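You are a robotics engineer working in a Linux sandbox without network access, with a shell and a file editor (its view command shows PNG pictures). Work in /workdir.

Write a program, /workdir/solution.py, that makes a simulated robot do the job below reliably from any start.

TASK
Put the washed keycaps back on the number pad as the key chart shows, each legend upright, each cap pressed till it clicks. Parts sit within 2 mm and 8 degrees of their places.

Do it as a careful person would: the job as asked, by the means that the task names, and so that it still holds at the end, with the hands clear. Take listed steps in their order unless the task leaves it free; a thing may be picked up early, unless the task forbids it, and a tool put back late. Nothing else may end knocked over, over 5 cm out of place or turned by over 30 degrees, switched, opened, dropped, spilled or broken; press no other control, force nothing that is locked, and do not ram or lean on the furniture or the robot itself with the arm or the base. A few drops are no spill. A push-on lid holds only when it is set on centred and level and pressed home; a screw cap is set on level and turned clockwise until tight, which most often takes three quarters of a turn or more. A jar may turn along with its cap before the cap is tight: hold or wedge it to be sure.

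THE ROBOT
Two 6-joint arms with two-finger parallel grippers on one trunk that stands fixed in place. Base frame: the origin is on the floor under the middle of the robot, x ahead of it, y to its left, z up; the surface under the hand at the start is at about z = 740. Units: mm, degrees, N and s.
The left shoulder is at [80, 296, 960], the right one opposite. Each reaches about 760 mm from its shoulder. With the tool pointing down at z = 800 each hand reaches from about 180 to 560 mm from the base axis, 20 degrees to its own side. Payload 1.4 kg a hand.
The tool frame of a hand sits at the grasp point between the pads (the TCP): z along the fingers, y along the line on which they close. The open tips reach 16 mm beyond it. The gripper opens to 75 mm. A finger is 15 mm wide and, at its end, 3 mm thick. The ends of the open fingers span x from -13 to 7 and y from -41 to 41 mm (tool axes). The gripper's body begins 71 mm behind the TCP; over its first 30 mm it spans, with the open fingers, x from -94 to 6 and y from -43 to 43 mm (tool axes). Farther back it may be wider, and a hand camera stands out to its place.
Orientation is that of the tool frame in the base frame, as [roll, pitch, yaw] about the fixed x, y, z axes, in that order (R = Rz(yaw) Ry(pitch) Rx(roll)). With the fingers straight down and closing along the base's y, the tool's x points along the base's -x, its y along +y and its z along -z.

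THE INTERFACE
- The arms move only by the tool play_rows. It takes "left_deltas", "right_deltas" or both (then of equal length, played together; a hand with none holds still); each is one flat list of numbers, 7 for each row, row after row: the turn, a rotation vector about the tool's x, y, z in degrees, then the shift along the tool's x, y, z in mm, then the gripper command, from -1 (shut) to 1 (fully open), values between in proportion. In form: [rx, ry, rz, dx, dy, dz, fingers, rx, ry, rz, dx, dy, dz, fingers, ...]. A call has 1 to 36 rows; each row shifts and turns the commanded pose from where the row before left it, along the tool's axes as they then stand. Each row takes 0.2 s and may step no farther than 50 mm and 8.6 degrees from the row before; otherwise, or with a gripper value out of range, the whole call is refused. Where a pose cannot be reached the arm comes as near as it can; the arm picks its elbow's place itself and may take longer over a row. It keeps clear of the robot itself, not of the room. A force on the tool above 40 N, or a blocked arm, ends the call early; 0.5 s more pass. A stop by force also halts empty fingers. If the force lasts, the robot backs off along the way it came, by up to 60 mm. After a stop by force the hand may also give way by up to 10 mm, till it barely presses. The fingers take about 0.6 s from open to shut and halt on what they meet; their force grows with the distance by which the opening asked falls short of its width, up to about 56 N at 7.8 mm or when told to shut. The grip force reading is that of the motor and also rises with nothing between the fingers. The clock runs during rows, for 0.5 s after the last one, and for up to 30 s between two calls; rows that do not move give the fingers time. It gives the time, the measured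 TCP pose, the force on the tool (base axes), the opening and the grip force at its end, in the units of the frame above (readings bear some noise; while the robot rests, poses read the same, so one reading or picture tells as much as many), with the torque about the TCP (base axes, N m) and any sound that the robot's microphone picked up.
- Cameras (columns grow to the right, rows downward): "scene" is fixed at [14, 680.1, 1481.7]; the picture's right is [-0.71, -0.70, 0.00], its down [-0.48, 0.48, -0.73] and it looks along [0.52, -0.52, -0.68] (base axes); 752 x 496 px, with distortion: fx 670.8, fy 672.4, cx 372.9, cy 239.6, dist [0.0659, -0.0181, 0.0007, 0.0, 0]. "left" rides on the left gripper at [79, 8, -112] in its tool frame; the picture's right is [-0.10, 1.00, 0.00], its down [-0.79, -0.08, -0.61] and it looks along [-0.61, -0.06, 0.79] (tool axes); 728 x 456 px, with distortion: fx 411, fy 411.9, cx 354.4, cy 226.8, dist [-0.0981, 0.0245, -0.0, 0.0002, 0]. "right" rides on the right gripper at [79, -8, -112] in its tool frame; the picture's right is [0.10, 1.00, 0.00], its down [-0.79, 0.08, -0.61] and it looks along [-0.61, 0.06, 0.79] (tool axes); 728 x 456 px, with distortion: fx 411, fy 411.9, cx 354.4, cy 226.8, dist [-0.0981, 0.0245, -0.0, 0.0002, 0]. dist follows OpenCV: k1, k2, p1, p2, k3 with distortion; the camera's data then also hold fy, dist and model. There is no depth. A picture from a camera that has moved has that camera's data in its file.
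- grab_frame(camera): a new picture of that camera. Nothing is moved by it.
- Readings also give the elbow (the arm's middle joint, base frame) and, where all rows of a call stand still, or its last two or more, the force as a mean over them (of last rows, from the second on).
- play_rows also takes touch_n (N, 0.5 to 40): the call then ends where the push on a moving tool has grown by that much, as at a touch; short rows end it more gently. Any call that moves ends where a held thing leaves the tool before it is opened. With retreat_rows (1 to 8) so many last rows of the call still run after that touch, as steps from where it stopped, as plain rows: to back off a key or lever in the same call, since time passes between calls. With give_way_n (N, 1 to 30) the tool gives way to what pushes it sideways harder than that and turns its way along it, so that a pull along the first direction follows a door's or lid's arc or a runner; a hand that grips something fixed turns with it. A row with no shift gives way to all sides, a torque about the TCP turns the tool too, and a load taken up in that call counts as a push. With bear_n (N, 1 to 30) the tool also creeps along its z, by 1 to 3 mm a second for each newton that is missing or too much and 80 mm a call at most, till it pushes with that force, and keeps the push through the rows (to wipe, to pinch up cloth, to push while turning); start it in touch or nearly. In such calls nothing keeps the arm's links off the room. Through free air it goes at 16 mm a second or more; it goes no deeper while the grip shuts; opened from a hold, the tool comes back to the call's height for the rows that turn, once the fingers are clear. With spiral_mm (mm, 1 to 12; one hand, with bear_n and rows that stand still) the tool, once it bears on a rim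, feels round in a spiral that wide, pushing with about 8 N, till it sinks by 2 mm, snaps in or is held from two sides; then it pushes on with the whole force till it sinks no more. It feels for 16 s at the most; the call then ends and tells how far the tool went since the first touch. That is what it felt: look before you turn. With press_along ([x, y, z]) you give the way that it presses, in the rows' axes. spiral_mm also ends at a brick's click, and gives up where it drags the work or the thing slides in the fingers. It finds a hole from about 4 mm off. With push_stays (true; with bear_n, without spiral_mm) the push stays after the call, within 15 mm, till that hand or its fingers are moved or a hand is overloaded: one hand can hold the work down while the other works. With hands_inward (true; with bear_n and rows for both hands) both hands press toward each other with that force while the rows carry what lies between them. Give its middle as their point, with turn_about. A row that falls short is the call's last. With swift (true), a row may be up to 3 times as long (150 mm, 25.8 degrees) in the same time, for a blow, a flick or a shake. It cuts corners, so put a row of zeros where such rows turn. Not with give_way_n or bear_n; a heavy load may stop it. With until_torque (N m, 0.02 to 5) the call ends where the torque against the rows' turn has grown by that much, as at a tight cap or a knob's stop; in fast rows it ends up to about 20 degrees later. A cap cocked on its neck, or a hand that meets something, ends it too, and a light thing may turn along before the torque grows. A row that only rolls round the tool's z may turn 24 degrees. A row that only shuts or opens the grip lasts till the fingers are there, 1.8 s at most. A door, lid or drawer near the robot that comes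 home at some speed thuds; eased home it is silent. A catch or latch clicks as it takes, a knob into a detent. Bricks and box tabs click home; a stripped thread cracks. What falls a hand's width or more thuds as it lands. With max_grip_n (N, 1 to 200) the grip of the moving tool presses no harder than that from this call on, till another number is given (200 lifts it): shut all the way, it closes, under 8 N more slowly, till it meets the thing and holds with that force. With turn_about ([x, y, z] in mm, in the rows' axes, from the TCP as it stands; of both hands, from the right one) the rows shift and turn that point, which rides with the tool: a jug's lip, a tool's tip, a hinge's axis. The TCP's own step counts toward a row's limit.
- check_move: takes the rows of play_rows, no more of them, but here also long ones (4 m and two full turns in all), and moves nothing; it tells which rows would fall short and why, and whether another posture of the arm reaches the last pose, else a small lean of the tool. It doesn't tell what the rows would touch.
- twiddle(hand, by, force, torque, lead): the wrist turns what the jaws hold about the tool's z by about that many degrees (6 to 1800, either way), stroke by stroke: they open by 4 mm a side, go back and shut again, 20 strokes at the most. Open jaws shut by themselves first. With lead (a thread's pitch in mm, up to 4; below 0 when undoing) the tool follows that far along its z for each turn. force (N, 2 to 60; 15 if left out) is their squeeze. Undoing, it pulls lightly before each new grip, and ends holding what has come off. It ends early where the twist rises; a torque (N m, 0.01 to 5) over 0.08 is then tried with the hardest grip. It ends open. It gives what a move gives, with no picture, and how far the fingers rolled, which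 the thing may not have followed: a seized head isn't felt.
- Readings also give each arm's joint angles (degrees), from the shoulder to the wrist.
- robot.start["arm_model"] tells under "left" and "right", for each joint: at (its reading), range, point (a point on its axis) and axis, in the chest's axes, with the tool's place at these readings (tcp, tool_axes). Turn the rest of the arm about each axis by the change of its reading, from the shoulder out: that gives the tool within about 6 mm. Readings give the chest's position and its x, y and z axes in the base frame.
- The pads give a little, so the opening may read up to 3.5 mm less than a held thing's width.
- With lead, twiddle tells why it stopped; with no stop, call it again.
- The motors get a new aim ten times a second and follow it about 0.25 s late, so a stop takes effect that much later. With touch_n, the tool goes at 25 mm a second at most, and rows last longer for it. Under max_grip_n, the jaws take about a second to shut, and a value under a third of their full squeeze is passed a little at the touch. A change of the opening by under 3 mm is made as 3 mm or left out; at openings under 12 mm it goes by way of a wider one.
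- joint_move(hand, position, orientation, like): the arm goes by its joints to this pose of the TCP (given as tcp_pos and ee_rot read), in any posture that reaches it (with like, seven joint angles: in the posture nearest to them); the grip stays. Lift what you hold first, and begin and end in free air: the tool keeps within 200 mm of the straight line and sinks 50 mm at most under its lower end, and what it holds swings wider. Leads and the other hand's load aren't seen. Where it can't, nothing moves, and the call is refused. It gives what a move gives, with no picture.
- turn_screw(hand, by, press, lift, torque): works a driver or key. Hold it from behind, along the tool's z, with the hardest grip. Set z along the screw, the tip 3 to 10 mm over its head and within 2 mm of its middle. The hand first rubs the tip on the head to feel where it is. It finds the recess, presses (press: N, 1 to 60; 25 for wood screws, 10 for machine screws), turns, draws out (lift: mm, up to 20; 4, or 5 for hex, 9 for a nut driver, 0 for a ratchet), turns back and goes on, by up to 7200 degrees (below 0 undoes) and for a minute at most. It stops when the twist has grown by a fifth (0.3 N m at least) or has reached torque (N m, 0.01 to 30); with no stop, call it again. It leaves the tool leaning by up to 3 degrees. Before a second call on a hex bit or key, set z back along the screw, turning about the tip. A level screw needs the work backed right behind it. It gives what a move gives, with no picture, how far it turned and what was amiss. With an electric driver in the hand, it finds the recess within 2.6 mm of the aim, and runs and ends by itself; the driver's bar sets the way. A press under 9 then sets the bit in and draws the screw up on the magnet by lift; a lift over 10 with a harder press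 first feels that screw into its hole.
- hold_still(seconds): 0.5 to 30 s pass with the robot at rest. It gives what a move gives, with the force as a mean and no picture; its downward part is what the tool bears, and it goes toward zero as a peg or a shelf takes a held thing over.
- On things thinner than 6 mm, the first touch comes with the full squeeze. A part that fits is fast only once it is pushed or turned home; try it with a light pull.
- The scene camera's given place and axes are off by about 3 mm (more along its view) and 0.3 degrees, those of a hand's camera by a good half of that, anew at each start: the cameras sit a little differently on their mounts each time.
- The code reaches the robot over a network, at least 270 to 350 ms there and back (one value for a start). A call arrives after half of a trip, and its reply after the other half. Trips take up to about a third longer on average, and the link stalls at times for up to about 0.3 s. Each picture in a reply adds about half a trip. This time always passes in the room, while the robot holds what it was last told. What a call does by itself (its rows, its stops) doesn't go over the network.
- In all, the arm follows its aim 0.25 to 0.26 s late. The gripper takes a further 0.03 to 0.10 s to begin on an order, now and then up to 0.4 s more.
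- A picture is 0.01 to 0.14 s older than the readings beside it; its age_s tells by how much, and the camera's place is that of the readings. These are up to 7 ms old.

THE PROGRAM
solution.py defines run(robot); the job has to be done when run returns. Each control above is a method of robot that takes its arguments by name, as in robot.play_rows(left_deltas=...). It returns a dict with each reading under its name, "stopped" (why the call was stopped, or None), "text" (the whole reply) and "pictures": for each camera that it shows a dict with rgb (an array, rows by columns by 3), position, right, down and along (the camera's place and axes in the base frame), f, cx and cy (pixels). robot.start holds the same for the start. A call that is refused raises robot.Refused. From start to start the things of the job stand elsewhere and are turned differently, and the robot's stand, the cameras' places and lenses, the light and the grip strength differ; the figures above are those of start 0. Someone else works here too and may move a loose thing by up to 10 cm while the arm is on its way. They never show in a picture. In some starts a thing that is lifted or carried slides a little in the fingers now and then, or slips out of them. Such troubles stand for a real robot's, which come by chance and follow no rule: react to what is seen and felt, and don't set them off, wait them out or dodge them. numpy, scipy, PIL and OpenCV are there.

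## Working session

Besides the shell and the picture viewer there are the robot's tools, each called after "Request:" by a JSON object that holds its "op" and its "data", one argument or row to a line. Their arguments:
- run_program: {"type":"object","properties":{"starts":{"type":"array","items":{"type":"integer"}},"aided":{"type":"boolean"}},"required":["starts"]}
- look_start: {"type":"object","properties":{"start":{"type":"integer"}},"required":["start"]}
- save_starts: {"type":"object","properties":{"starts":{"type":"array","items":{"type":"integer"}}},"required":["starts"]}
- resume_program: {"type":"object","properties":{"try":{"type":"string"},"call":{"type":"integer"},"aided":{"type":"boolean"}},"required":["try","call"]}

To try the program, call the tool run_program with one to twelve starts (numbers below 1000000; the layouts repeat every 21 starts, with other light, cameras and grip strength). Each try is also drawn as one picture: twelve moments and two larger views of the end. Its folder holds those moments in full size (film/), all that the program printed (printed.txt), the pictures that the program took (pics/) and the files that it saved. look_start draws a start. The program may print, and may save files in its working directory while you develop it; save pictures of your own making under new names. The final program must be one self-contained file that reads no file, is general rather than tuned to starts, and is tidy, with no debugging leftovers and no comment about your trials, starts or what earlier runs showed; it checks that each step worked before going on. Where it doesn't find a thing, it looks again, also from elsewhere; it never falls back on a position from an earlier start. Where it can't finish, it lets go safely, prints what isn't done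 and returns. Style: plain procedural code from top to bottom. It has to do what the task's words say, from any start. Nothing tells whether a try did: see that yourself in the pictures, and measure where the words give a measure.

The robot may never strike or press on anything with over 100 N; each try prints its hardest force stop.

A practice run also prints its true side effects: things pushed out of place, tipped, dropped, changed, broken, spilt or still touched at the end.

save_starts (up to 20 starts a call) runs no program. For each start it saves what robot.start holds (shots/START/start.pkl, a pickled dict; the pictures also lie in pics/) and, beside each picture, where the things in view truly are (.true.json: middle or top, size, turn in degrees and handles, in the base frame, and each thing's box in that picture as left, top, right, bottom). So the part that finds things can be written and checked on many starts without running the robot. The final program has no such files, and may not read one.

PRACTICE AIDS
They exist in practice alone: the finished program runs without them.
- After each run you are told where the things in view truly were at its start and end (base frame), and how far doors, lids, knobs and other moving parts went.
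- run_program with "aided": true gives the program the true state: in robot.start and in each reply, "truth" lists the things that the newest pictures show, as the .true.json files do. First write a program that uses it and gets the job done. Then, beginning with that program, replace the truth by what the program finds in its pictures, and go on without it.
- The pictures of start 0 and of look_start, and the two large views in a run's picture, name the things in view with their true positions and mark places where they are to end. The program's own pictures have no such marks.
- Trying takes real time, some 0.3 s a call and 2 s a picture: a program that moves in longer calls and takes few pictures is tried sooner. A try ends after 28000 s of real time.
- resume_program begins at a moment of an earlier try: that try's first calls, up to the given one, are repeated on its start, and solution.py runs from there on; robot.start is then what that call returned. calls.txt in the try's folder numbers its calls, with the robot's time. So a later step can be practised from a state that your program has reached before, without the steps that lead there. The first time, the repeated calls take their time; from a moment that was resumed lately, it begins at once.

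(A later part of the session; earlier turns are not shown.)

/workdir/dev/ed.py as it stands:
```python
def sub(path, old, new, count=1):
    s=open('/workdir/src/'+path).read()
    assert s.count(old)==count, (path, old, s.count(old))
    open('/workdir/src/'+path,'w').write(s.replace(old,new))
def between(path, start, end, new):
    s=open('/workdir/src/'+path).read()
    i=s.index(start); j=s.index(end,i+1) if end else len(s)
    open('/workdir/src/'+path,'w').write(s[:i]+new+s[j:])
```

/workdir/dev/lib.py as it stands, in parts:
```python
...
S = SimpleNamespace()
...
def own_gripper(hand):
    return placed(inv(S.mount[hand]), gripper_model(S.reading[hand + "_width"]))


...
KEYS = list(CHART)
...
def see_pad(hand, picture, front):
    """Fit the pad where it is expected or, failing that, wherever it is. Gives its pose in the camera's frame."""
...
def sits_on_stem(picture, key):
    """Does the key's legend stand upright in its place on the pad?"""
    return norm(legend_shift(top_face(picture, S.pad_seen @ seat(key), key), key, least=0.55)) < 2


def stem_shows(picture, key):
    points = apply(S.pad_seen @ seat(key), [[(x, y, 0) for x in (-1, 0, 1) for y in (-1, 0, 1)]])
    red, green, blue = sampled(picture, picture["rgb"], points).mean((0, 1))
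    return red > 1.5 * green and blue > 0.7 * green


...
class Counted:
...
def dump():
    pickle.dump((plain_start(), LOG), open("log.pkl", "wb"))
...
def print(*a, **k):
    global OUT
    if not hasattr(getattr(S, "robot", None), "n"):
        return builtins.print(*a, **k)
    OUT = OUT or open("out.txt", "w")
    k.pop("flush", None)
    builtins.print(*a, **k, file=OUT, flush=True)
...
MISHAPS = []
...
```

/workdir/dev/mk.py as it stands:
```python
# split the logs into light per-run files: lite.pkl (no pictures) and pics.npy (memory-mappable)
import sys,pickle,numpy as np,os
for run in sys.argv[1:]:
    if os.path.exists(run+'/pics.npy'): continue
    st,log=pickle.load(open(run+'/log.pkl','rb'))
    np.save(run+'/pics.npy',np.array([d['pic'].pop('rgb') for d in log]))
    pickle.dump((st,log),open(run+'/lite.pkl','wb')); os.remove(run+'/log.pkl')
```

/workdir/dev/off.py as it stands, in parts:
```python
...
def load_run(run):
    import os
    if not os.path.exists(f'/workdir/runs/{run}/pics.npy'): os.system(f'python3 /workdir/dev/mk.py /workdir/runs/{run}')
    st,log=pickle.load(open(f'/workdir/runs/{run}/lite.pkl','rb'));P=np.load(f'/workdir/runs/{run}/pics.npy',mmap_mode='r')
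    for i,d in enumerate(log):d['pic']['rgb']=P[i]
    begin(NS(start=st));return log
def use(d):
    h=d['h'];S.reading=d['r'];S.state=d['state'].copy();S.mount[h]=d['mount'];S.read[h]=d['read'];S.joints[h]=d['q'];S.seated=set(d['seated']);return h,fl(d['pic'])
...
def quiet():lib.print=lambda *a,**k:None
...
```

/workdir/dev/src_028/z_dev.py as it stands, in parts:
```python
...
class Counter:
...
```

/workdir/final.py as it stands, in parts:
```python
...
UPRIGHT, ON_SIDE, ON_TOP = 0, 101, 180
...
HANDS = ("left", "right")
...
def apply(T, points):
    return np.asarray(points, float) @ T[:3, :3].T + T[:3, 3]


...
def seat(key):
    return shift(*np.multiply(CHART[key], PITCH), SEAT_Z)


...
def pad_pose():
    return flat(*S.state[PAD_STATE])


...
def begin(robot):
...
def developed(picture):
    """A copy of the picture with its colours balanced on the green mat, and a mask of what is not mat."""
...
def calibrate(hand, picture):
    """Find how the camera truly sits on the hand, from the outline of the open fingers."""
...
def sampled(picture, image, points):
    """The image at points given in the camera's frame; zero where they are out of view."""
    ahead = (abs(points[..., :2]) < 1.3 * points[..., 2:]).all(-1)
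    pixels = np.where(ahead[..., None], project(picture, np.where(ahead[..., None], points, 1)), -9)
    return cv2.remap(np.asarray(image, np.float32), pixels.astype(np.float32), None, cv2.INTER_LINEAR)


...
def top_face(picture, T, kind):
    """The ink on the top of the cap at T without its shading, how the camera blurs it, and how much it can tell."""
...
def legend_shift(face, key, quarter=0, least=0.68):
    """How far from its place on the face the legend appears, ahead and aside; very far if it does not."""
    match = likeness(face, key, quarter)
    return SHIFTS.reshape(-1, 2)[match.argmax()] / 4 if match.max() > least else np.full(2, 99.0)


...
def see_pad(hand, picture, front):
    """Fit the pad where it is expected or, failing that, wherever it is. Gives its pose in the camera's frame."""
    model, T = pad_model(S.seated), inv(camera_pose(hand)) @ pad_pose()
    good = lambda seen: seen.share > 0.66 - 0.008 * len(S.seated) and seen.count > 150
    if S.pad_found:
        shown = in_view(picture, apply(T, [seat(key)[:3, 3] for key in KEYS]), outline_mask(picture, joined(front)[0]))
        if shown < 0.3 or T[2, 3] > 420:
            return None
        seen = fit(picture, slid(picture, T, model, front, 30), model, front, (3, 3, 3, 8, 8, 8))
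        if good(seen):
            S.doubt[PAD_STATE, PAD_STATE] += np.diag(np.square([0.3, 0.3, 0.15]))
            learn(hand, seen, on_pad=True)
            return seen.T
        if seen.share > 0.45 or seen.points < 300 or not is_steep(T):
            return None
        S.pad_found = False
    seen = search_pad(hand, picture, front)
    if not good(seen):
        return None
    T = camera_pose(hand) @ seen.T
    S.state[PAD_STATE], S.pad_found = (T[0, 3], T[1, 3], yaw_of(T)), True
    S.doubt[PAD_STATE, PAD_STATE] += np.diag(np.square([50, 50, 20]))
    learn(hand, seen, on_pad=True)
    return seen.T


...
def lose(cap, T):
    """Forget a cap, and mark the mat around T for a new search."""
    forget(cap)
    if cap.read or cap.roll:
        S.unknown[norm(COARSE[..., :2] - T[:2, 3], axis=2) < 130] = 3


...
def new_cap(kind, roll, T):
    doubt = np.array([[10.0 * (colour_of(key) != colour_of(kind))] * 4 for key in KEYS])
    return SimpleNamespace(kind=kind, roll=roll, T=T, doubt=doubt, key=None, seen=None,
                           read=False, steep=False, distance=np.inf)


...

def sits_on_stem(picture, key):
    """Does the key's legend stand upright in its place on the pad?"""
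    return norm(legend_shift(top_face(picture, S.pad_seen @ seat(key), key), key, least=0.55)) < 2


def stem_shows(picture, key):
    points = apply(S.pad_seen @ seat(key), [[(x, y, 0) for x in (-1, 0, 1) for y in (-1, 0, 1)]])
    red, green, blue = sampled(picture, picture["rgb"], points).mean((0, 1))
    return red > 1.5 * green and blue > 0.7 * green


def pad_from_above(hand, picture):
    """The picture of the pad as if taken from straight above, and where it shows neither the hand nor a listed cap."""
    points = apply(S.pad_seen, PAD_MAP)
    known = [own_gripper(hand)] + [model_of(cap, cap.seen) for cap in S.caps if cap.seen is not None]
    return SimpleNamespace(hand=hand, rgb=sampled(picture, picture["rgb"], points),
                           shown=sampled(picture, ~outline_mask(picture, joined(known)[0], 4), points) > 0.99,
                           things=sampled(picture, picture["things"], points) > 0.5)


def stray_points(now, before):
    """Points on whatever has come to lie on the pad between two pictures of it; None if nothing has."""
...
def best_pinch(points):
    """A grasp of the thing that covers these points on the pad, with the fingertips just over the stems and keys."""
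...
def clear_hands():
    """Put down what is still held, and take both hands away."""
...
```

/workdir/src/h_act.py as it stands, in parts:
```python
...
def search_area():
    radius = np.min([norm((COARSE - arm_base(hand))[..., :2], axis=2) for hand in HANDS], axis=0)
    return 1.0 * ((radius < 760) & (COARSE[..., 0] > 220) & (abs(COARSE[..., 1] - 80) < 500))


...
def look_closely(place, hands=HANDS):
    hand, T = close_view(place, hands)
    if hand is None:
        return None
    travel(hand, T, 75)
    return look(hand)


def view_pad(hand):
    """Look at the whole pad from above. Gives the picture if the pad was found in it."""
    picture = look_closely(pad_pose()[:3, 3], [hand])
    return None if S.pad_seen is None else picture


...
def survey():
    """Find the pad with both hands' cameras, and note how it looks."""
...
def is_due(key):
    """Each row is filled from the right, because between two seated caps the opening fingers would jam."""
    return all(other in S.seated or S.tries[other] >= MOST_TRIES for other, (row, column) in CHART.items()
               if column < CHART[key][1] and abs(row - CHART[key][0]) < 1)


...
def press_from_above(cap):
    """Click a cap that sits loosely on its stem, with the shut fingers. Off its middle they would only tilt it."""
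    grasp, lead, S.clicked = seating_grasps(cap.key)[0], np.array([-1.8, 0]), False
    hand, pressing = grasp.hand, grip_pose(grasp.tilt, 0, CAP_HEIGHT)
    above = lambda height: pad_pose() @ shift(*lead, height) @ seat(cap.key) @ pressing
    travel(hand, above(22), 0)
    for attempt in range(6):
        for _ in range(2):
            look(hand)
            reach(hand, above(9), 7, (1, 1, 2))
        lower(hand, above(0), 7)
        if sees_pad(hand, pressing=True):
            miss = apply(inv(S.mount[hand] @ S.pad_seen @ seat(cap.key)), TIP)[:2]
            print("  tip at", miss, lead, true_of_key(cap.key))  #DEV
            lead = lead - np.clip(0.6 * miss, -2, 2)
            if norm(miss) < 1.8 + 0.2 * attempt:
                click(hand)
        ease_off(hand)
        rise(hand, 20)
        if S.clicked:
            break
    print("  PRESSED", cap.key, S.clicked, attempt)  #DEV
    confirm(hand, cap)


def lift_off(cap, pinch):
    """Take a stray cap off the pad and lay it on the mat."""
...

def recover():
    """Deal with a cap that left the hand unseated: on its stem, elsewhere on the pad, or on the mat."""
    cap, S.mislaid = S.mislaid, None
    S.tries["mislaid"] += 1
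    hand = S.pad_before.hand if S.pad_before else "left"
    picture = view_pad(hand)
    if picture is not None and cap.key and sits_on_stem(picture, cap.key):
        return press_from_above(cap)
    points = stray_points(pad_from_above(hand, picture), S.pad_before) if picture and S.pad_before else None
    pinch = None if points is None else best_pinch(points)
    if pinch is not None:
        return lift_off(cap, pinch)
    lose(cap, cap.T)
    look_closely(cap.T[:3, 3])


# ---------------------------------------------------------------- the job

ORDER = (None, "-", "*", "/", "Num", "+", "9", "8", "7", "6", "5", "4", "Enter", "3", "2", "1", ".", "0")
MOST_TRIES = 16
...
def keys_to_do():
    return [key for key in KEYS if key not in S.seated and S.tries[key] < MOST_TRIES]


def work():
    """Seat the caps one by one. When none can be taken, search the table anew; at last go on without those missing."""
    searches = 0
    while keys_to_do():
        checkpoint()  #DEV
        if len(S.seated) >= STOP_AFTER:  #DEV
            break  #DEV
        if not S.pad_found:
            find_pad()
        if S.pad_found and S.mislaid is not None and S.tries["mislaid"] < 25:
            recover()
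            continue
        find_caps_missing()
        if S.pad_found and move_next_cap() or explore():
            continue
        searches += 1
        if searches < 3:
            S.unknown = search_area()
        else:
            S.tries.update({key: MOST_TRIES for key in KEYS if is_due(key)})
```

```bash
cd /workdir; for s in 0 16 12; do grep "PRESSED" runs/048_start$s/out.txt | awk '{printf "%s:%s:%s ", $2,substr($3,1,1),$4} END {print ""}'; done; grep -h "tip at" runs/048_start*/out.txt | cut -c1-120 | head -40; n=$(grep -n "^CAP 0" runs/048_start0/out.txt | tail -1 | cut -d: -f1); sed -n "${n},+150p" runs/048_start0/out.txt | grep -v "reach\|went\|miss\|  pad \|^   #\|checkpoint" | cut -c1-200 | head -40
```

```text
-:T:0 *:T:2 /:T:0 Num:T:1 +:T:3 9:T:0 8:T:1 7:T:0 6:T:1 5:T:2 4:T:0 Enter:T:0 3:T:1 2:T:1 1:T:0 .:T:1 
-:T:0 *:T:0 /:T:0 Num:T:0 +:T:1 9:T:0 8:T:0 7:T:0 6:T:1 5:T:0 4:T:1 Enter:T:1 3:T:0 2:T:0 1:T:1 .:T:0 0:T:2 
-:T:1 *:T:1 /:T:2 Num:T:0 +:T:0 9:T:0 8:T:0 7:T:0 6:T:0 5:T:0 4:T:0 Enter:T:0 3:T:3 2:T:1 1:T:1 .:T:0 0:T:1 
  tip at [ 0.87 -0.73] [-1.8  0. ] [([562.0, 121.0, 768.0], -91.0, 1, [762.0, 775.0])]
  tip at [-2.34 -0.9 ] [-1.8  0. ] [([562.0, 140.0, 768.0], -90.0, 0, [762.0, 774.0])]
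  tip at [-1.34  1.61] [-0.4   0.54] [([562.0, 140.0, 768.0], -90.0, 0, [762.0, 774.0])]
  tip at [-0.72 -0.64] [ 0.41 -0.43] [([562.0, 140.0, 768.0], -90.0, 0, [762.0, 775.0])]
  tip at [-0.75 -0.77] [-1.8  0. ] [([562.0, 159.0, 768.0], 89.0, 0, [762.0, 775.0])]
  tip at [-2.62  0.5 ] [-1.8  0. ] [([563.0, 177.0, 768.0], -93.0, 0, [762.0, 774.0])]
  tip at [ 0.6  -0.32] [-0.23 -0.3 ] [([563.0, 177.0, 768.0], -92.0, 0, [762.0, 775.0])]
  tip at [-2.55 -0.05] [-1.8  0. ] [([534.0, 121.0, 768.0], -90.0, 0, [762.0, 775.0])]
  tip at [-1.56  0.5 ] [-0.27  0.03] [([534.0, 120.0, 768.0], -90.0, 0, [762.0, 775.0])]
  tip at [ 2.3  -0.85] [ 0.66 -0.27] [([534.0, 121.0, 767.0], -90.0, 7, [759.0, 776.0])]
  tip at [-2.59  0.64] [-0.71  0.24] [([534.0, 121.0, 767.0], -90.0, 0, [761.0, 773.0])]
  tip at [-0.7  -1.27] [-1.8  0. ] [([544.0, 139.0, 768.0], -91.0, 0, [762.0, 775.0])]
  tip at [-2.82  0.11] [-1.8  0. ] [([544.0, 158.0, 768.0], -94.0, 0, [762.0, 774.0])]
  tip at [-0.23  0.42] [-0.11 -0.06] [([544.0, 158.0, 768.0], -91.0, 1, [762.0, 775.0])]
  tip at [-0.97  0.25] [-1.8  0. ] [([545.0, 177.0, 768.0], -94.0, 0, [762.0, 775.0])]
  tip at [-1.59 -0.54] [-1.8  0. ] [([525.0, 138.0, 768.0], -92.0, 0, [762.0, 775.0])]
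  tip at [-0.11  0.37] [-0.85  0.32] [([525.0, 138.0, 767.0], -91.0, 1, [761.0, 773.0])]
  tip at [-1.85  0.48] [-1.8  0. ] [([525.0, 157.0, 768.0], -91.0, 0, [762.0, 775.0])]
  tip at [-1.29 -0.81] [-0.69 -0.29] [([525.0, 157.0, 768.0], -91.0, 0, [762.0, 775.0])]
  tip at [ 1.77 -0.67] [0.08 0.2 ] [([525.0, 157.0, 767.0], -91.0, 4, [760.0, 774.0])]
  tip at [-0.56 -0.22] [-1.8  0. ] [([525.0, 176.0, 768.0], -94.0, 0, [762.0, 775.0])]
  tip at [-0.77 -0.47] [-1.8  0. ] [([496.0, 119.0, 768.0], -92.0, 0, [762.0, 775.0])]
  tip at [-2.5   0.67] [-1.8  0. ] [([506.0, 137.0, 768.0], -90.0, 0, [762.0, 774.0])]
  tip at [-0.43 -0.24] [-0.3 -0.4] [([506.0, 137.0, 768.0], -90.0, 1, [762.0, 775.0])]
  tip at [-2.63 -0.33] [-1.8  0. ] [([506.0, 156.0, 768.0], -88.0, 0, [762.0, 774.0])]
  tip at [-0.65  0.55] [-0.22  0.2 ] [([506.0, 156.0, 768.0], -89.0, 1, [762.0, 775.0])]
  tip at [-0.88 -0.31] [-1.8  0. ] [([506.0, 175.0, 768.0], -90.0, 0, [762.0, 775.0])]
  tip at [-4.03  0.05] [-1.8  0. ] []
  tip at [ 1.41 -0.98] [ 0.2  -0.03] []
  tip at [ 0.26 -2.09] [-1.8  0. ] [([561.0, 21.0, 769.0], -85.0, 0, [762.0, 775.0])]
  tip at [ 0.16 -0.16] [-1.95  1.25] [([561.0, 21.0, 769.0], -86.0, 0, [762.0, 775.0])]
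  tip at [ 0.81 -1.77] [-1.8  0. ] [([562.0, 40.0, 768.0], -92.0, 1, [762.0, 775.0])]
  tip at [ 1.21 -0.78] [-2.28  1.06] [([562.0, 40.0, 768.0], -91.0, 0, [762.0, 775.0])]
  tip at [-2.65  0.1 ] [-1.8  0. ] [([562.0, 58.0, 768.0], 89.0, 0, [762.0, 774.0])]
  tip at [ 2.23 -1.19] [-0.21 -0.06] [([562.0, 58.0, 768.0], 89.0, 1, [762.0, 775.0])]
  tip at [-0.12 -0.65] [-1.55  0.65] [([562.0, 58.0, 768.0], 89.0, 1, [762.0, 775.0])]
  tip at [-1.54 -0.76] [-1.8  0. ] [([563.0, 77.0, 768.0], -90.0, 0, [762.0, 775.0])]
  tip at [ 1.18 -0.95] [-1.8  0. ] [([533.0, 20.0, 768.0], -92.0, 1, [762.0, 775.0])]
  tip at [-0.57 -1.  ] [-1.8  0. ] [([543.0, 39.0, 768.0], -91.0, 0, [762.0, 775.0])]
  tip at [ 0.57 -1.48] [-1.8  0. ] [([544.0, 58.0, 768.0], -93.0, 0, [762.0, 775.0])]
CAP 0 time 1774 [([399.0, 227.0, 746.0], -49.0, 0, [740.0, 752.0])]
  hover 0 left 0 28 cost 0.7 [397.95 226.09] yaw 40 0 None
  at cap [ 0.79 -0.48 -0.08] twist -0.3 lift 0.3
  GRIP h 8.9 felt 8.6 21.9
      moved? [0.75 0.  ] 0.9556777 None tip [0.79 0.   8.92] felt 8.6
      REFIT 0.96 91 turn [0.65 0.24 0.  ] tip [ 0.7  -0.    8.55] excess 0.2 [0. 0.] 0.9337447
      held (0.9326097, array([-0.25,  0.25])) w 33.6
      held (0.9345409, array([-0.25,  0.25])) w 33.6
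  off seat [-0.51  0.32 -0.23  0.08 -0.9  16.4 ] F [1.0, -0.4, 0.4] [([487.0, 164.0, 786.0], -91.0, 1, [780.0, 793.0])]
      held (0.9330751, array([-0.25,  0.25])) w 33.2
  off seat [-0.02  1.35 -0.21 -0.83 -0.01 -1.41] F [-4.9, 1.0, 4.3] [([487.0, 164.0, 768.0], -91.0, 1, [762.0, 775.0])]
   LOSE 0 0 [524.52 145.15 740.  ]
EXPLORE left [451.99 187.73 869.39] worth 583 caps 1
EXPLORE left [338.93 220.15 867.83] worth 347 caps 1
EXPLORE left [528.79 165.7  871.1 ] worth 274 caps 1
EXPLORE left [405.83  84.06 869.39] worth 151 caps 1
EXPLORE left [306.09 146.39 867.83] worth 121 caps 1
EXPLORE left [515.6   97.3  871.25] worth 99 caps 1
EXPLORE left [451.99 412.47 869.39] worth 100 caps 1
EXPLORE left [528.79 434.5  871.1 ] worth 52 caps 1
EXPLORE right [ 553.86 -230.51  871.25] worth 65 caps 1
EXPLORE right [ 542.94 -232.04  871.1 ] worth 57 caps 1
EXPLORE right [ 350.16 -299.9   867.83] worth 64 caps 1
EXPLORE right [ 463.82 -356.64  869.39] worth 39 caps 1
EXPLORE right [ 539.39 -162.46  871.25] worth 37 caps 1
EXPLORE right [372.4  -37.85 869.39] worth 37 caps 1
EXPLORE left [325.09 418.08 867.83] worth 32 caps 1
EXPLORE left [553.86 369.49 871.25] worth 37 caps 1
EXPLORE left [558.71 300.1  871.25] worth 27 caps 1
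EXPLORE left [463.82 356.84 869.39] worth 27 caps 1
EXPLORE left [347.34 340.47 867.83] worth 25 caps 1
EXPLORE left [553.86 230.71 871.25] worth 21 caps 1
EXPLORE left [553.86 230.71 871.25] worth 14 caps 1
EXPLORE left [372.4   38.05 869.39] worth 15 caps 1
EXPLORE right [ 558.71 -299.9   871.25] worth 14 caps 1
EXPLORE right [ 553.86 -230.51  871.25] worth 16 caps 1
EXPLORE right [ 338.93 -379.85  867.83] worth 17 caps 1
EXPLORE right [ 547.68 -299.9   871.1 ] worth 11 caps 1
EXPLORE right [ 547.68 -299.9   871.1 ] worth 11 caps 1
EXPLORE right [ 338.93 -219.95  867.83] worth 269 caps 1
```

```bash
cd /workdir; n=$(grep -n "LOSE 0 0" runs/048_start0/out.txt | tail -1 | cut -d: -f1); sed -n "$((n-10)),$((n+8))p" runs/048_start0/out.txt | cut -c1-200; grep -h "^      pad .* shown 1.0" runs/045_start*/out.txt | awk '{print int($2*20)/20}' | sort -n | uniq -c | tr '\n' ';'
```

```text
      pad 0.68 373 shown 0.6 [-0.14 -0.12  0.02 -0.38  0.12 -1.32]
      held (0.9330751, array([-0.25,  0.25])) w 33.2
  off seat [-0.02  1.35 -0.21 -0.83 -0.01 -1.41] F [-4.9, 1.0, 4.3] [([487.0, 164.0, 768.0], -91.0, 1, [762.0, 775.0])]
   #887 t 1801 l  3 rows p [485.5, 159.5, 794.1] aim-q [ 0.01  0.12  0.08 -0.11 -0.08 -0.06] F [0.8, -0.9, 1.7] w 33.2 21.7 
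   #888 t 1803 l  1 rows p [485.5, 159.0, 794.2] aim-q [-0.06  0.15  0.01  0.02 -0.1  -0.02] F [0.4, -0.5, -0.3] w 36.1 0.1 
   #889 t 1806 l  8 rows p [486.3, 159.4, 824.5] aim-q [ 0.11 -0.22  0.24  0.13  0.08 -0.04] F [2.2, -0.8, -0.1] w 36.1 0.1 
checkpoint 889 wall 2246 cpu 119 {'joint_move': array([15.  , 17.04]), 'play_rows': array([ 581.  , 1661.94]), 'grab_frame': array([293.  , 452.23])}
   #890 t 1809 l 13 rows p [502.3, 148.6, 827.6] aim-q [ 0.04 -0.16 -0.03 -0.35 -0.02  0.08] F [0.1, 0.3, -1.5] w 75.0 0.1 
      went [-1.79  1.02 -1.44] [-0.04  0.16  0.03  0.35  0.02 -0.08]
      pad 0.52 463 shown 1.0 [ 0.12  0.11  0.55  0.51 -0.29  0.22]
   LOSE 0 0 [524.52 145.15 740.  ]
   #892 t 1812 l  6 rows p [503.5, 148.0, 827.9] aim-q [-0.04 -0.15 -0.07  0.05 -0.11  0.05] F [-0.7, 0.9, 0.0] w 75.0 0.1 
      went [-0.47  0.16 -1.51] [ 0.04  0.15  0.07 -0.05  0.11 -0.05]
      pad 0.51 454 shown 1.0 [ 0.09  0.07  0.52  0.31 -0.34  0.32]
checkpoint 893 wall 2255 cpu 120 {'joint_move': array([15.  , 17.04]), 'play_rows': array([ 583.  , 1667.26]), 'grab_frame': array([295.  , 455.33])}
EXPLORE left [451.99 187.73 869.39] worth 583 caps 1
   #894 t 1815 l  9 rows p [449.1, 185.5, 864.1] aim-q [ 0.09 -0.3  -0.73  0.45 -0.06  0.09] F [0.7, -0.5, -0.7] w 75.0 0.1 
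      went [-1.86  1.4  -5.01] [-0.09  0.3   0.73 -0.45  0.06 -0.09]
      pad 0.67 354 shown 1.0 [ 0.16  0.29  0.47 -1.75  0.09  0.84]
      1 0.4;      1 0.5;      1 0.55;      3 0.6;     26 0.65;     55 0.7;     83 0.75;     89 0.8;     65 0.85;     15 0.9;
```

```bash
cd /workdir; cat > dev/x9.py <<'E'
import re,glob,numpy as np,sys,collections
D=collections.defaultdict(list)
for f in sorted(sum([glob.glob('runs/%s_start*/out.txt'%b) for b in sys.argv[1:]],[])):
    n=0;L=open(f).read().split('\n')
    for i,l in enumerate(L):
        if l.startswith('  SEATED'): n+=1
        m=re.match(r'      pad ([\d.]+) (\d+) shown ([\d.]+) \[(.*?)\]',l)
        if m:
            nxt=[x for x in L[i+1:i+5]]
            k=n+any(x.startswith('  SEATED') for x in nxt)
            kind='top' if any(x.startswith('  SEATED') for x in nxt) else 'seat' if any('off seat' in x for x in nxt) else 'other'
            D[kind,k].append((float(m[1]),int(m[2])))
for kind in ('top','seat','other'):
    for k in (0,1,4,8,12,14,15,16,17):
        X=np.array(D[kind,k])
        if len(X): print(kind,k,len(X),'thr %.2f'%(0.66-0.008*k),'share',np.percentile(X[:,0],[0,5,50]).round(2),'count',np.percentile(X[:,1],[0,50]),'rej',(X[:,0]<=0.66-0.008*k).sum())
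E
python dev/x9.py 033 035 045
```

```text
top 1 36 thr 0.65 share [0.81 0.82 0.86] count [723. 978.] rej 0
top 4 36 thr 0.63 share [0.79 0.81 0.84] count [704. 960.] rej 0
top 8 36 thr 0.60 share [0.76 0.77 0.81] count [648. 847.] rej 0
top 12 36 thr 0.56 share [0.69 0.73 0.78] count [558. 714.] rej 0
top 14 36 thr 0.55 share [0.67 0.72 0.76] count [497.  605.5] rej 0
top 15 36 thr 0.54 share [0.62 0.66 0.74] count [462.  601.5] rej 0
top 16 36 thr 0.53 share [0.14 0.62 0.72] count [103. 509.] rej 1
top 17 32 thr 0.52 share [0.4 0.6 0.7] count [283.  442.5] rej 1
seat 0 96 thr 0.66 share [0.86 0.87 0.91] count [900.  998.5] rej 0
seat 1 100 thr 0.65 share [0.87 0.88 0.91] count [899. 991.] rej 0
seat 4 87 thr 0.63 share [0.79 0.81 0.89] count [696. 942.] rej 0
seat 8 76 thr 0.60 share [0.79 0.83 0.87] count [778. 940.] rej 0
seat 12 81 thr 0.56 share [0.71 0.72 0.79] count [580. 721.] rej 0
seat 14 80 thr 0.55 share [0.65 0.67 0.74] count [421. 590.] rej 0
seat 15 80 thr 0.54 share [0.55 0.65 0.71] count [270.  479.5] rej 0
seat 16 78 thr 0.53 share [0.59 0.63 0.7 ] count [370.  453.5] rej 0
other 0 347 thr 0.66 share [0.44 0.69 0.85] count [ 44. 577.] rej 14
other 1 143 thr 0.65 share [0.49 0.52 0.78] count [ 70. 564.] rej 17
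other 4 96 thr 0.63 share [0.65 0.7  0.79] count [ 88.  591.5] rej 0
other 8 145 thr 0.60 share [0.51 0.58 0.73] count [113. 445.] rej 8
other 12 103 thr 0.56 share [0.36 0.64 0.75] count [ 96. 548.] rej 1
other 14 111 thr 0.55 share [0.42 0.62 0.74] count [ 52. 440.] rej 2
other 15 112 thr 0.54 share [0.23 0.49 0.68] count [125. 350.] rej 20
other 16 171 thr 0.53 share [0.3  0.61 0.73] count [ 92. 356.] rej 4
other 17 12 thr 0.52 share [0.63 0.64 0.7 ] count [388. 435.] rej 0
```

```bash
cd /workdir; cat dev/off.py; grep -n -A6 "pad 0.14 103\|pad 0.40 283" runs/0[34][35]_start*/out.txt | cut -c1-190
```

```text
import pickle,sys,time,json,numpy as np,cv2
from types import SimpleNamespace as NS
from lib import *
from e0 import hcat,vcat,kname as _k
def kname(n):
    k=_k(n);return {'num':'Num','enter':'Enter'}.get(k,k)
def load_start(s):
    d=pickle.load(open(f'/workdir/shots/{s}/start.pkl','rb'));begin(NS(start=d));S.seated=set();return d
def truth(s):
    th={}
    for c in ['scene','left','right']:
        for t in json.load(open(f'/workdir/shots/{s}/pics/000_{c}.true.json'))['things']:
            if t['name'].endswith('keycap'):th[kname(t['name'])]=t
    return th
def fl(p):
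    p=developed(p);p.pop('marks',None);return p
def marks(p,sc=2,box=None,gamma=1):
    im=cv2.resize((255*np.clip(p['rgb'][:,:,::-1]/255,0,1)**gamma).astype('u1'),None,fx=sc,fy=sc,interpolation=cv2.INTER_CUBIC)
    for u,g in p.get('marks',[]):
        for a,o in zip(((u+.5)*sc-.5).round().astype(int),g):cv2.circle(im,tuple(a),0 if sc<3 else 1,(0,255,255) if o else (255,0,255),-1)
    if box is not None:im=im[int(box[1]*sc):int(box[3]*sc),int(box[0]*sc):int(box[2]*sc)]
    return im
def load_run(run):
    import os
    if not os.path.exists(f'/workdir/runs/{run}/pics.npy'): os.system(f'python3 /workdir/dev/mk.py /workdir/runs/{run}')
    st,log=pickle.load(open(f'/workdir/runs/{run}/lite.pkl','rb'));P=np.load(f'/workdir/runs/{run}/pics.npy',mmap_mode='r')
    for i,d in enumerate(log):d['pic']['rgb']=P[i]
    begin(NS(start=st));return log
def use(d):
    h=d['h'];S.reading=d['r'];S.state=d['state'].copy();S.mount[h]=d['mount'];S.read[h]=d['read'];S.joints[h]=d['q'];S.seated=set(d['seated']);return h,fl(d['pic'])
import lib
def replay(d):
    h=d['h'];S.reading=d['r'];S.opening[h]=d['r'][h+'_width']
    def snap(h,tag=''):
        take_pose(h,d['read'],d['q']);return fl(d['pic'])
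    lib.snapshot=snap;return look(h)
def quiet():lib.print=lambda *a,**k:None
def all_truth(log):
    th={}
    for d in log:
        for t in d['truth'] or []:
            if 'keycap' in t['name']:th.setdefault(kname(t['name']),t)
    return th
def load_ck(run,n):
    import glob,re
    ns=sorted(int(re.findall(r'ck(\d+)',f)[0]) for f in glob.glob(f'/workdir/runs/{run}/ck*.pkl'))
    k=max(x for x in ns if x<=n)
    vars(S).update(pickle.load(open(f'/workdir/runs/{run}/ck{k}.pkl','rb'))[1]);return k
runs/033_start13/out.txt:1435:      pad 0.14 103 shown 0.8 [ 2.39 -0.45 -0.16 -4.41 10.67 -3.96]
runs/033_start13/out.txt-1436-      search 0.12 82 [  -3.07   -1.34   29.82  506.57 -111.56  741.59]
runs/033_start13/out.txt-1437-  SEATED 9 False clicked True (0.17845152, array([ 0.5 , -0.75])) [([498.0, 61.0, 786.0], -121.0, 20, [776.0, 795.0])]
runs/033_start13/out.txt-1438-checkpoint 681 wall 1944 cpu 109 {'joint_move': array([15.  , 21.75]), 'play_rows': array([ 449.  , 1425.82]), 'grab_frame': array([217.  , 373.87])}
runs/033_start13/out.txt-1439-   #683 t 1531 l 11 rows p [500.1, 103.7, 844.2] aim-q [-0.03 -2.85 -1.09  0.89  0.28 -0.29] F [9.0, -4.4, -6.3] w 18.7 0.0 
runs/033_start13/out.txt-1440-      went [ -6.36   1.42 -27.98] [ 0.03  2.85  1.09 -0.89 -0.28  0.29]
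runs/033_start13/out.txt-1441-      search 0.15 90 [   0.97   -2.37   30.21  508.9  -109.67  739.34]
--
runs/033_start13/out.txt:1834:      pad 0.40 283 shown 1.0 [ 1.63  0.65 -0.62 -7.5   6.28 -9.25]
runs/033_start13/out.txt-1835-      search 0.22 30 [   1.08   -1.04   16.63  704.71 -156.88  740.32]
runs/033_start13/out.txt-1836-  SEATED . False clicked True (0.6742, array([0.25, 0.  ])) []
runs/033_start13/out.txt-1837-   #933 t 2137 l 19 rows p [291.0, 464.8, 951.7] aim-q [ 0.04 -0.17 -0.23  0.16 -0.43  0.14] F [0.3, 0.8, 0.0] w 74.9 0.0 
runs/033_start13/out.txt-1838-      went [-1.22  1.03 -1.73] [-0.04  0.17  0.23 -0.16  0.43 -0.14]
runs/033_start13/out.txt-1839-END 17 [] {'9': 7, '.': 5}
```

```bash
cd /workdir; cat > dev/x10.py <<'E'
import sys,re; sys.path.insert(0,'dev')
from off import *
import collections
quiet(); C=collections.Counter()
for run in sys.argv[1:]:
    log=load_run(run); L=open(f'runs/{run}/out.txt').read().split('\n'); calls=[];last=0
    for l in L:
        m=re.match(r'   #(\d+)',l)
        if m:last=int(m[1])
        if l.startswith('  SEATED'):calls.append(last+1)
    for d in log:
        if d['call'] in calls:
            h,p=use(d);S.pad_found=True;S.doubt=np.eye(45)*0.1
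            S.pad_seen=see_pad(h,p,[own_gripper(h)])
            if S.pad_seen is None: C['nopad']+=1;continue
            for k in KEYS:
                a,b=bool(sits_on_stem(p,k)),bool(stem_shows(p,k))
                C[k in S.seated,a,b]+=1
                if (k in S.seated,a,b) not in((True,True,False),(False,False,True)):C[k,k in S.seated,a,b]+=1
for k,v in C.items():print(k,v)
E
python dev/x10.py 045_start6 045_start17 045_start9 045_start12 2>&1 | tail -30
```

```text
(False, False, True) 542
(True, True, False) 611
(False, True, True) 2
('9', False, True, True) 2
(True, False, False) 1
('-', True, False, False) 1
```

```bash
cd /workdir; python - <<'E'
import sys,re; sys.path.insert(0,'dev')
from ed import *
between('f_world.py','def sits_on_stem(','def pad_from_above','''def stem_shows(picture, key):
    points = apply(S.pad_seen @ seat(key), [[(x, y, 0) for x in (-1, 0, 1) for y in (-1, 0, 1)]])
    red, green, blue = sampled(picture, picture["rgb"], points).mean((0, 1))
    return red > 1.5 * green and blue > 0.7 * green


def sits_on_stem(picture, key):
    """Does the key's legend stand upright in its place on the pad?"""
    face = top_face(picture, S.pad_seen @ seat(key), key)
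    return norm(legend_shift(face, key, least=0.55)) < 2 and not stem_shows(picture, key)


''')
sub('f_world.py','''    good = lambda seen: seen.share > 0.66 - 0.008 * len(S.seated) and seen.count > 150
''','''    least = 0.66 - 0.009 * len(S.seated) - 0.05 * (S.mislaid is not None)
    good = lambda seen: seen.share > least and seen.count > 150
''')
between('h_act.py','def recover():','# -----','''def recover():
    """Deal with a cap that left the hand unseated: on its stem, elsewhere on the pad, or on the mat."""
    hand = S.pad_before.hand if S.pad_before else "left"
    picture = view_pad(hand)
    cap, S.mislaid = S.mislaid, None
    S.tries["mislaid"] += 1
    for key in keys_to_do() if picture else ():
        if sits_on_stem(picture, key):
            cap.key = key
            return press_from_above(cap)
    points = stray_points(pad_from_above(hand, picture), S.pad_before) if picture and S.pad_before else None
    pinch = None if points is None else best_pinch(points)
    if pinch is not None:
        return lift_off(cap, pinch)
    lose(cap, cap.T)
    look_closely(cap.T[:3, 3])


''')
sub('h_act.py','''            S.unknown = search_area()
        else:
            S.tries.update({key: MOST_TRIES for key in KEYS if is_due(key)})''','''            S.unknown, S.mislaid = search_area(), new_cap(keys_to_do()[0], UPRIGHT, pad_pose())
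        else:
            S.tries.update({key: MOST_TRIES for key in keys_to_do() if is_due(key)})''')
sub('h_act.py','''When none can be taken, search the table anew; at last go on without those missing."""''','''When none can be taken, search pad and table anew; at last do without those missing."""''')
sub('h_act.py','np.array([-1.8, 0]), False','np.array([-1.2, 0]), False')
E
cat > dev/r2.py <<'E'
STOP_AFTER = 5
MAX_CALLS = 450
real_run = run
def run(robot):
    rng = np.random.default_rng(int(abs(robot.start["left_tcp_pos"][0] * 1000 + robot.start["right_tcp_pos"][1] * 10)) + 7)
    MISHAPS.extend([(0, rng.uniform(-70, -10), rng.uniform(5, 50), rng.uniform(0, 10)), (1, -130, 30, 25), (2, rng.uniform(-6, 6), rng.uniform(-6, 6), -5), (3, rng.uniform(-20, 0), rng.uniform(-25, 0), 0), (4, rng.uniform(-40, 0), rng.uniform(0, 40), 0)])
    try:
        begin(Counted(robot))
        for hand in HANDS:
            calibrate(hand, developed(robot.start["pictures"][hand]))
        survey()
        work()
        clear_hands()
        builtins.print("END", len(S.seated), S.silent, dict((k, v) for k, v in S.tries.items() if not isinstance(k, tuple) and v > 2))
    except Exception:
        import traceback
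        builtins.print("END CRASH", len(S.seated), traceback.format_exc()[-700:].replace("\n", " | "))
    finally:
        dump()
E
python dev/final.py | tail -2; bash dev/build.sh dev/r2.py; python -c "import solution"; grep -h "DROPPED" runs/0[34][35]_start*/out.txt | wc -l; grep -H "DROPPED\|PINCH" runs/0[34][358]_start*/out.txt | cut -c6-150
```

```text
S unread set() S unset set()
lines 1875 long []
3
033_start17/out.txt:   DROPPED 5 [([417.0, 31.0, 746.0], -177.0, 0, [740.0, 752.0])]
045_start10/out.txt:   DROPPED 7 [([450.0, 3.0, 746.0], -104.0, 0, [740.0, 752.0])]
045_start10/out.txt:  PINCH left 285 20 38 [535.79  56.99 777.61] [([450.0, 3.0, 746.0], -104.0, 0, [740.0, 752.0])]
045_start10/out.txt:   DROPPED None []
048_start0/out.txt:  PINCH left 345 8 45 [539.59 184.45 770.24] [([551.0, 182.0, 769.0], -85.0, 99, [758.0, 780.0])]
048_start12/out.txt:  PINCH left 345 20 58 [522.89  28.07 769.61] [([533.0, 21.0, 773.0], -99.0, 4, [766.0, 780.0])]
```

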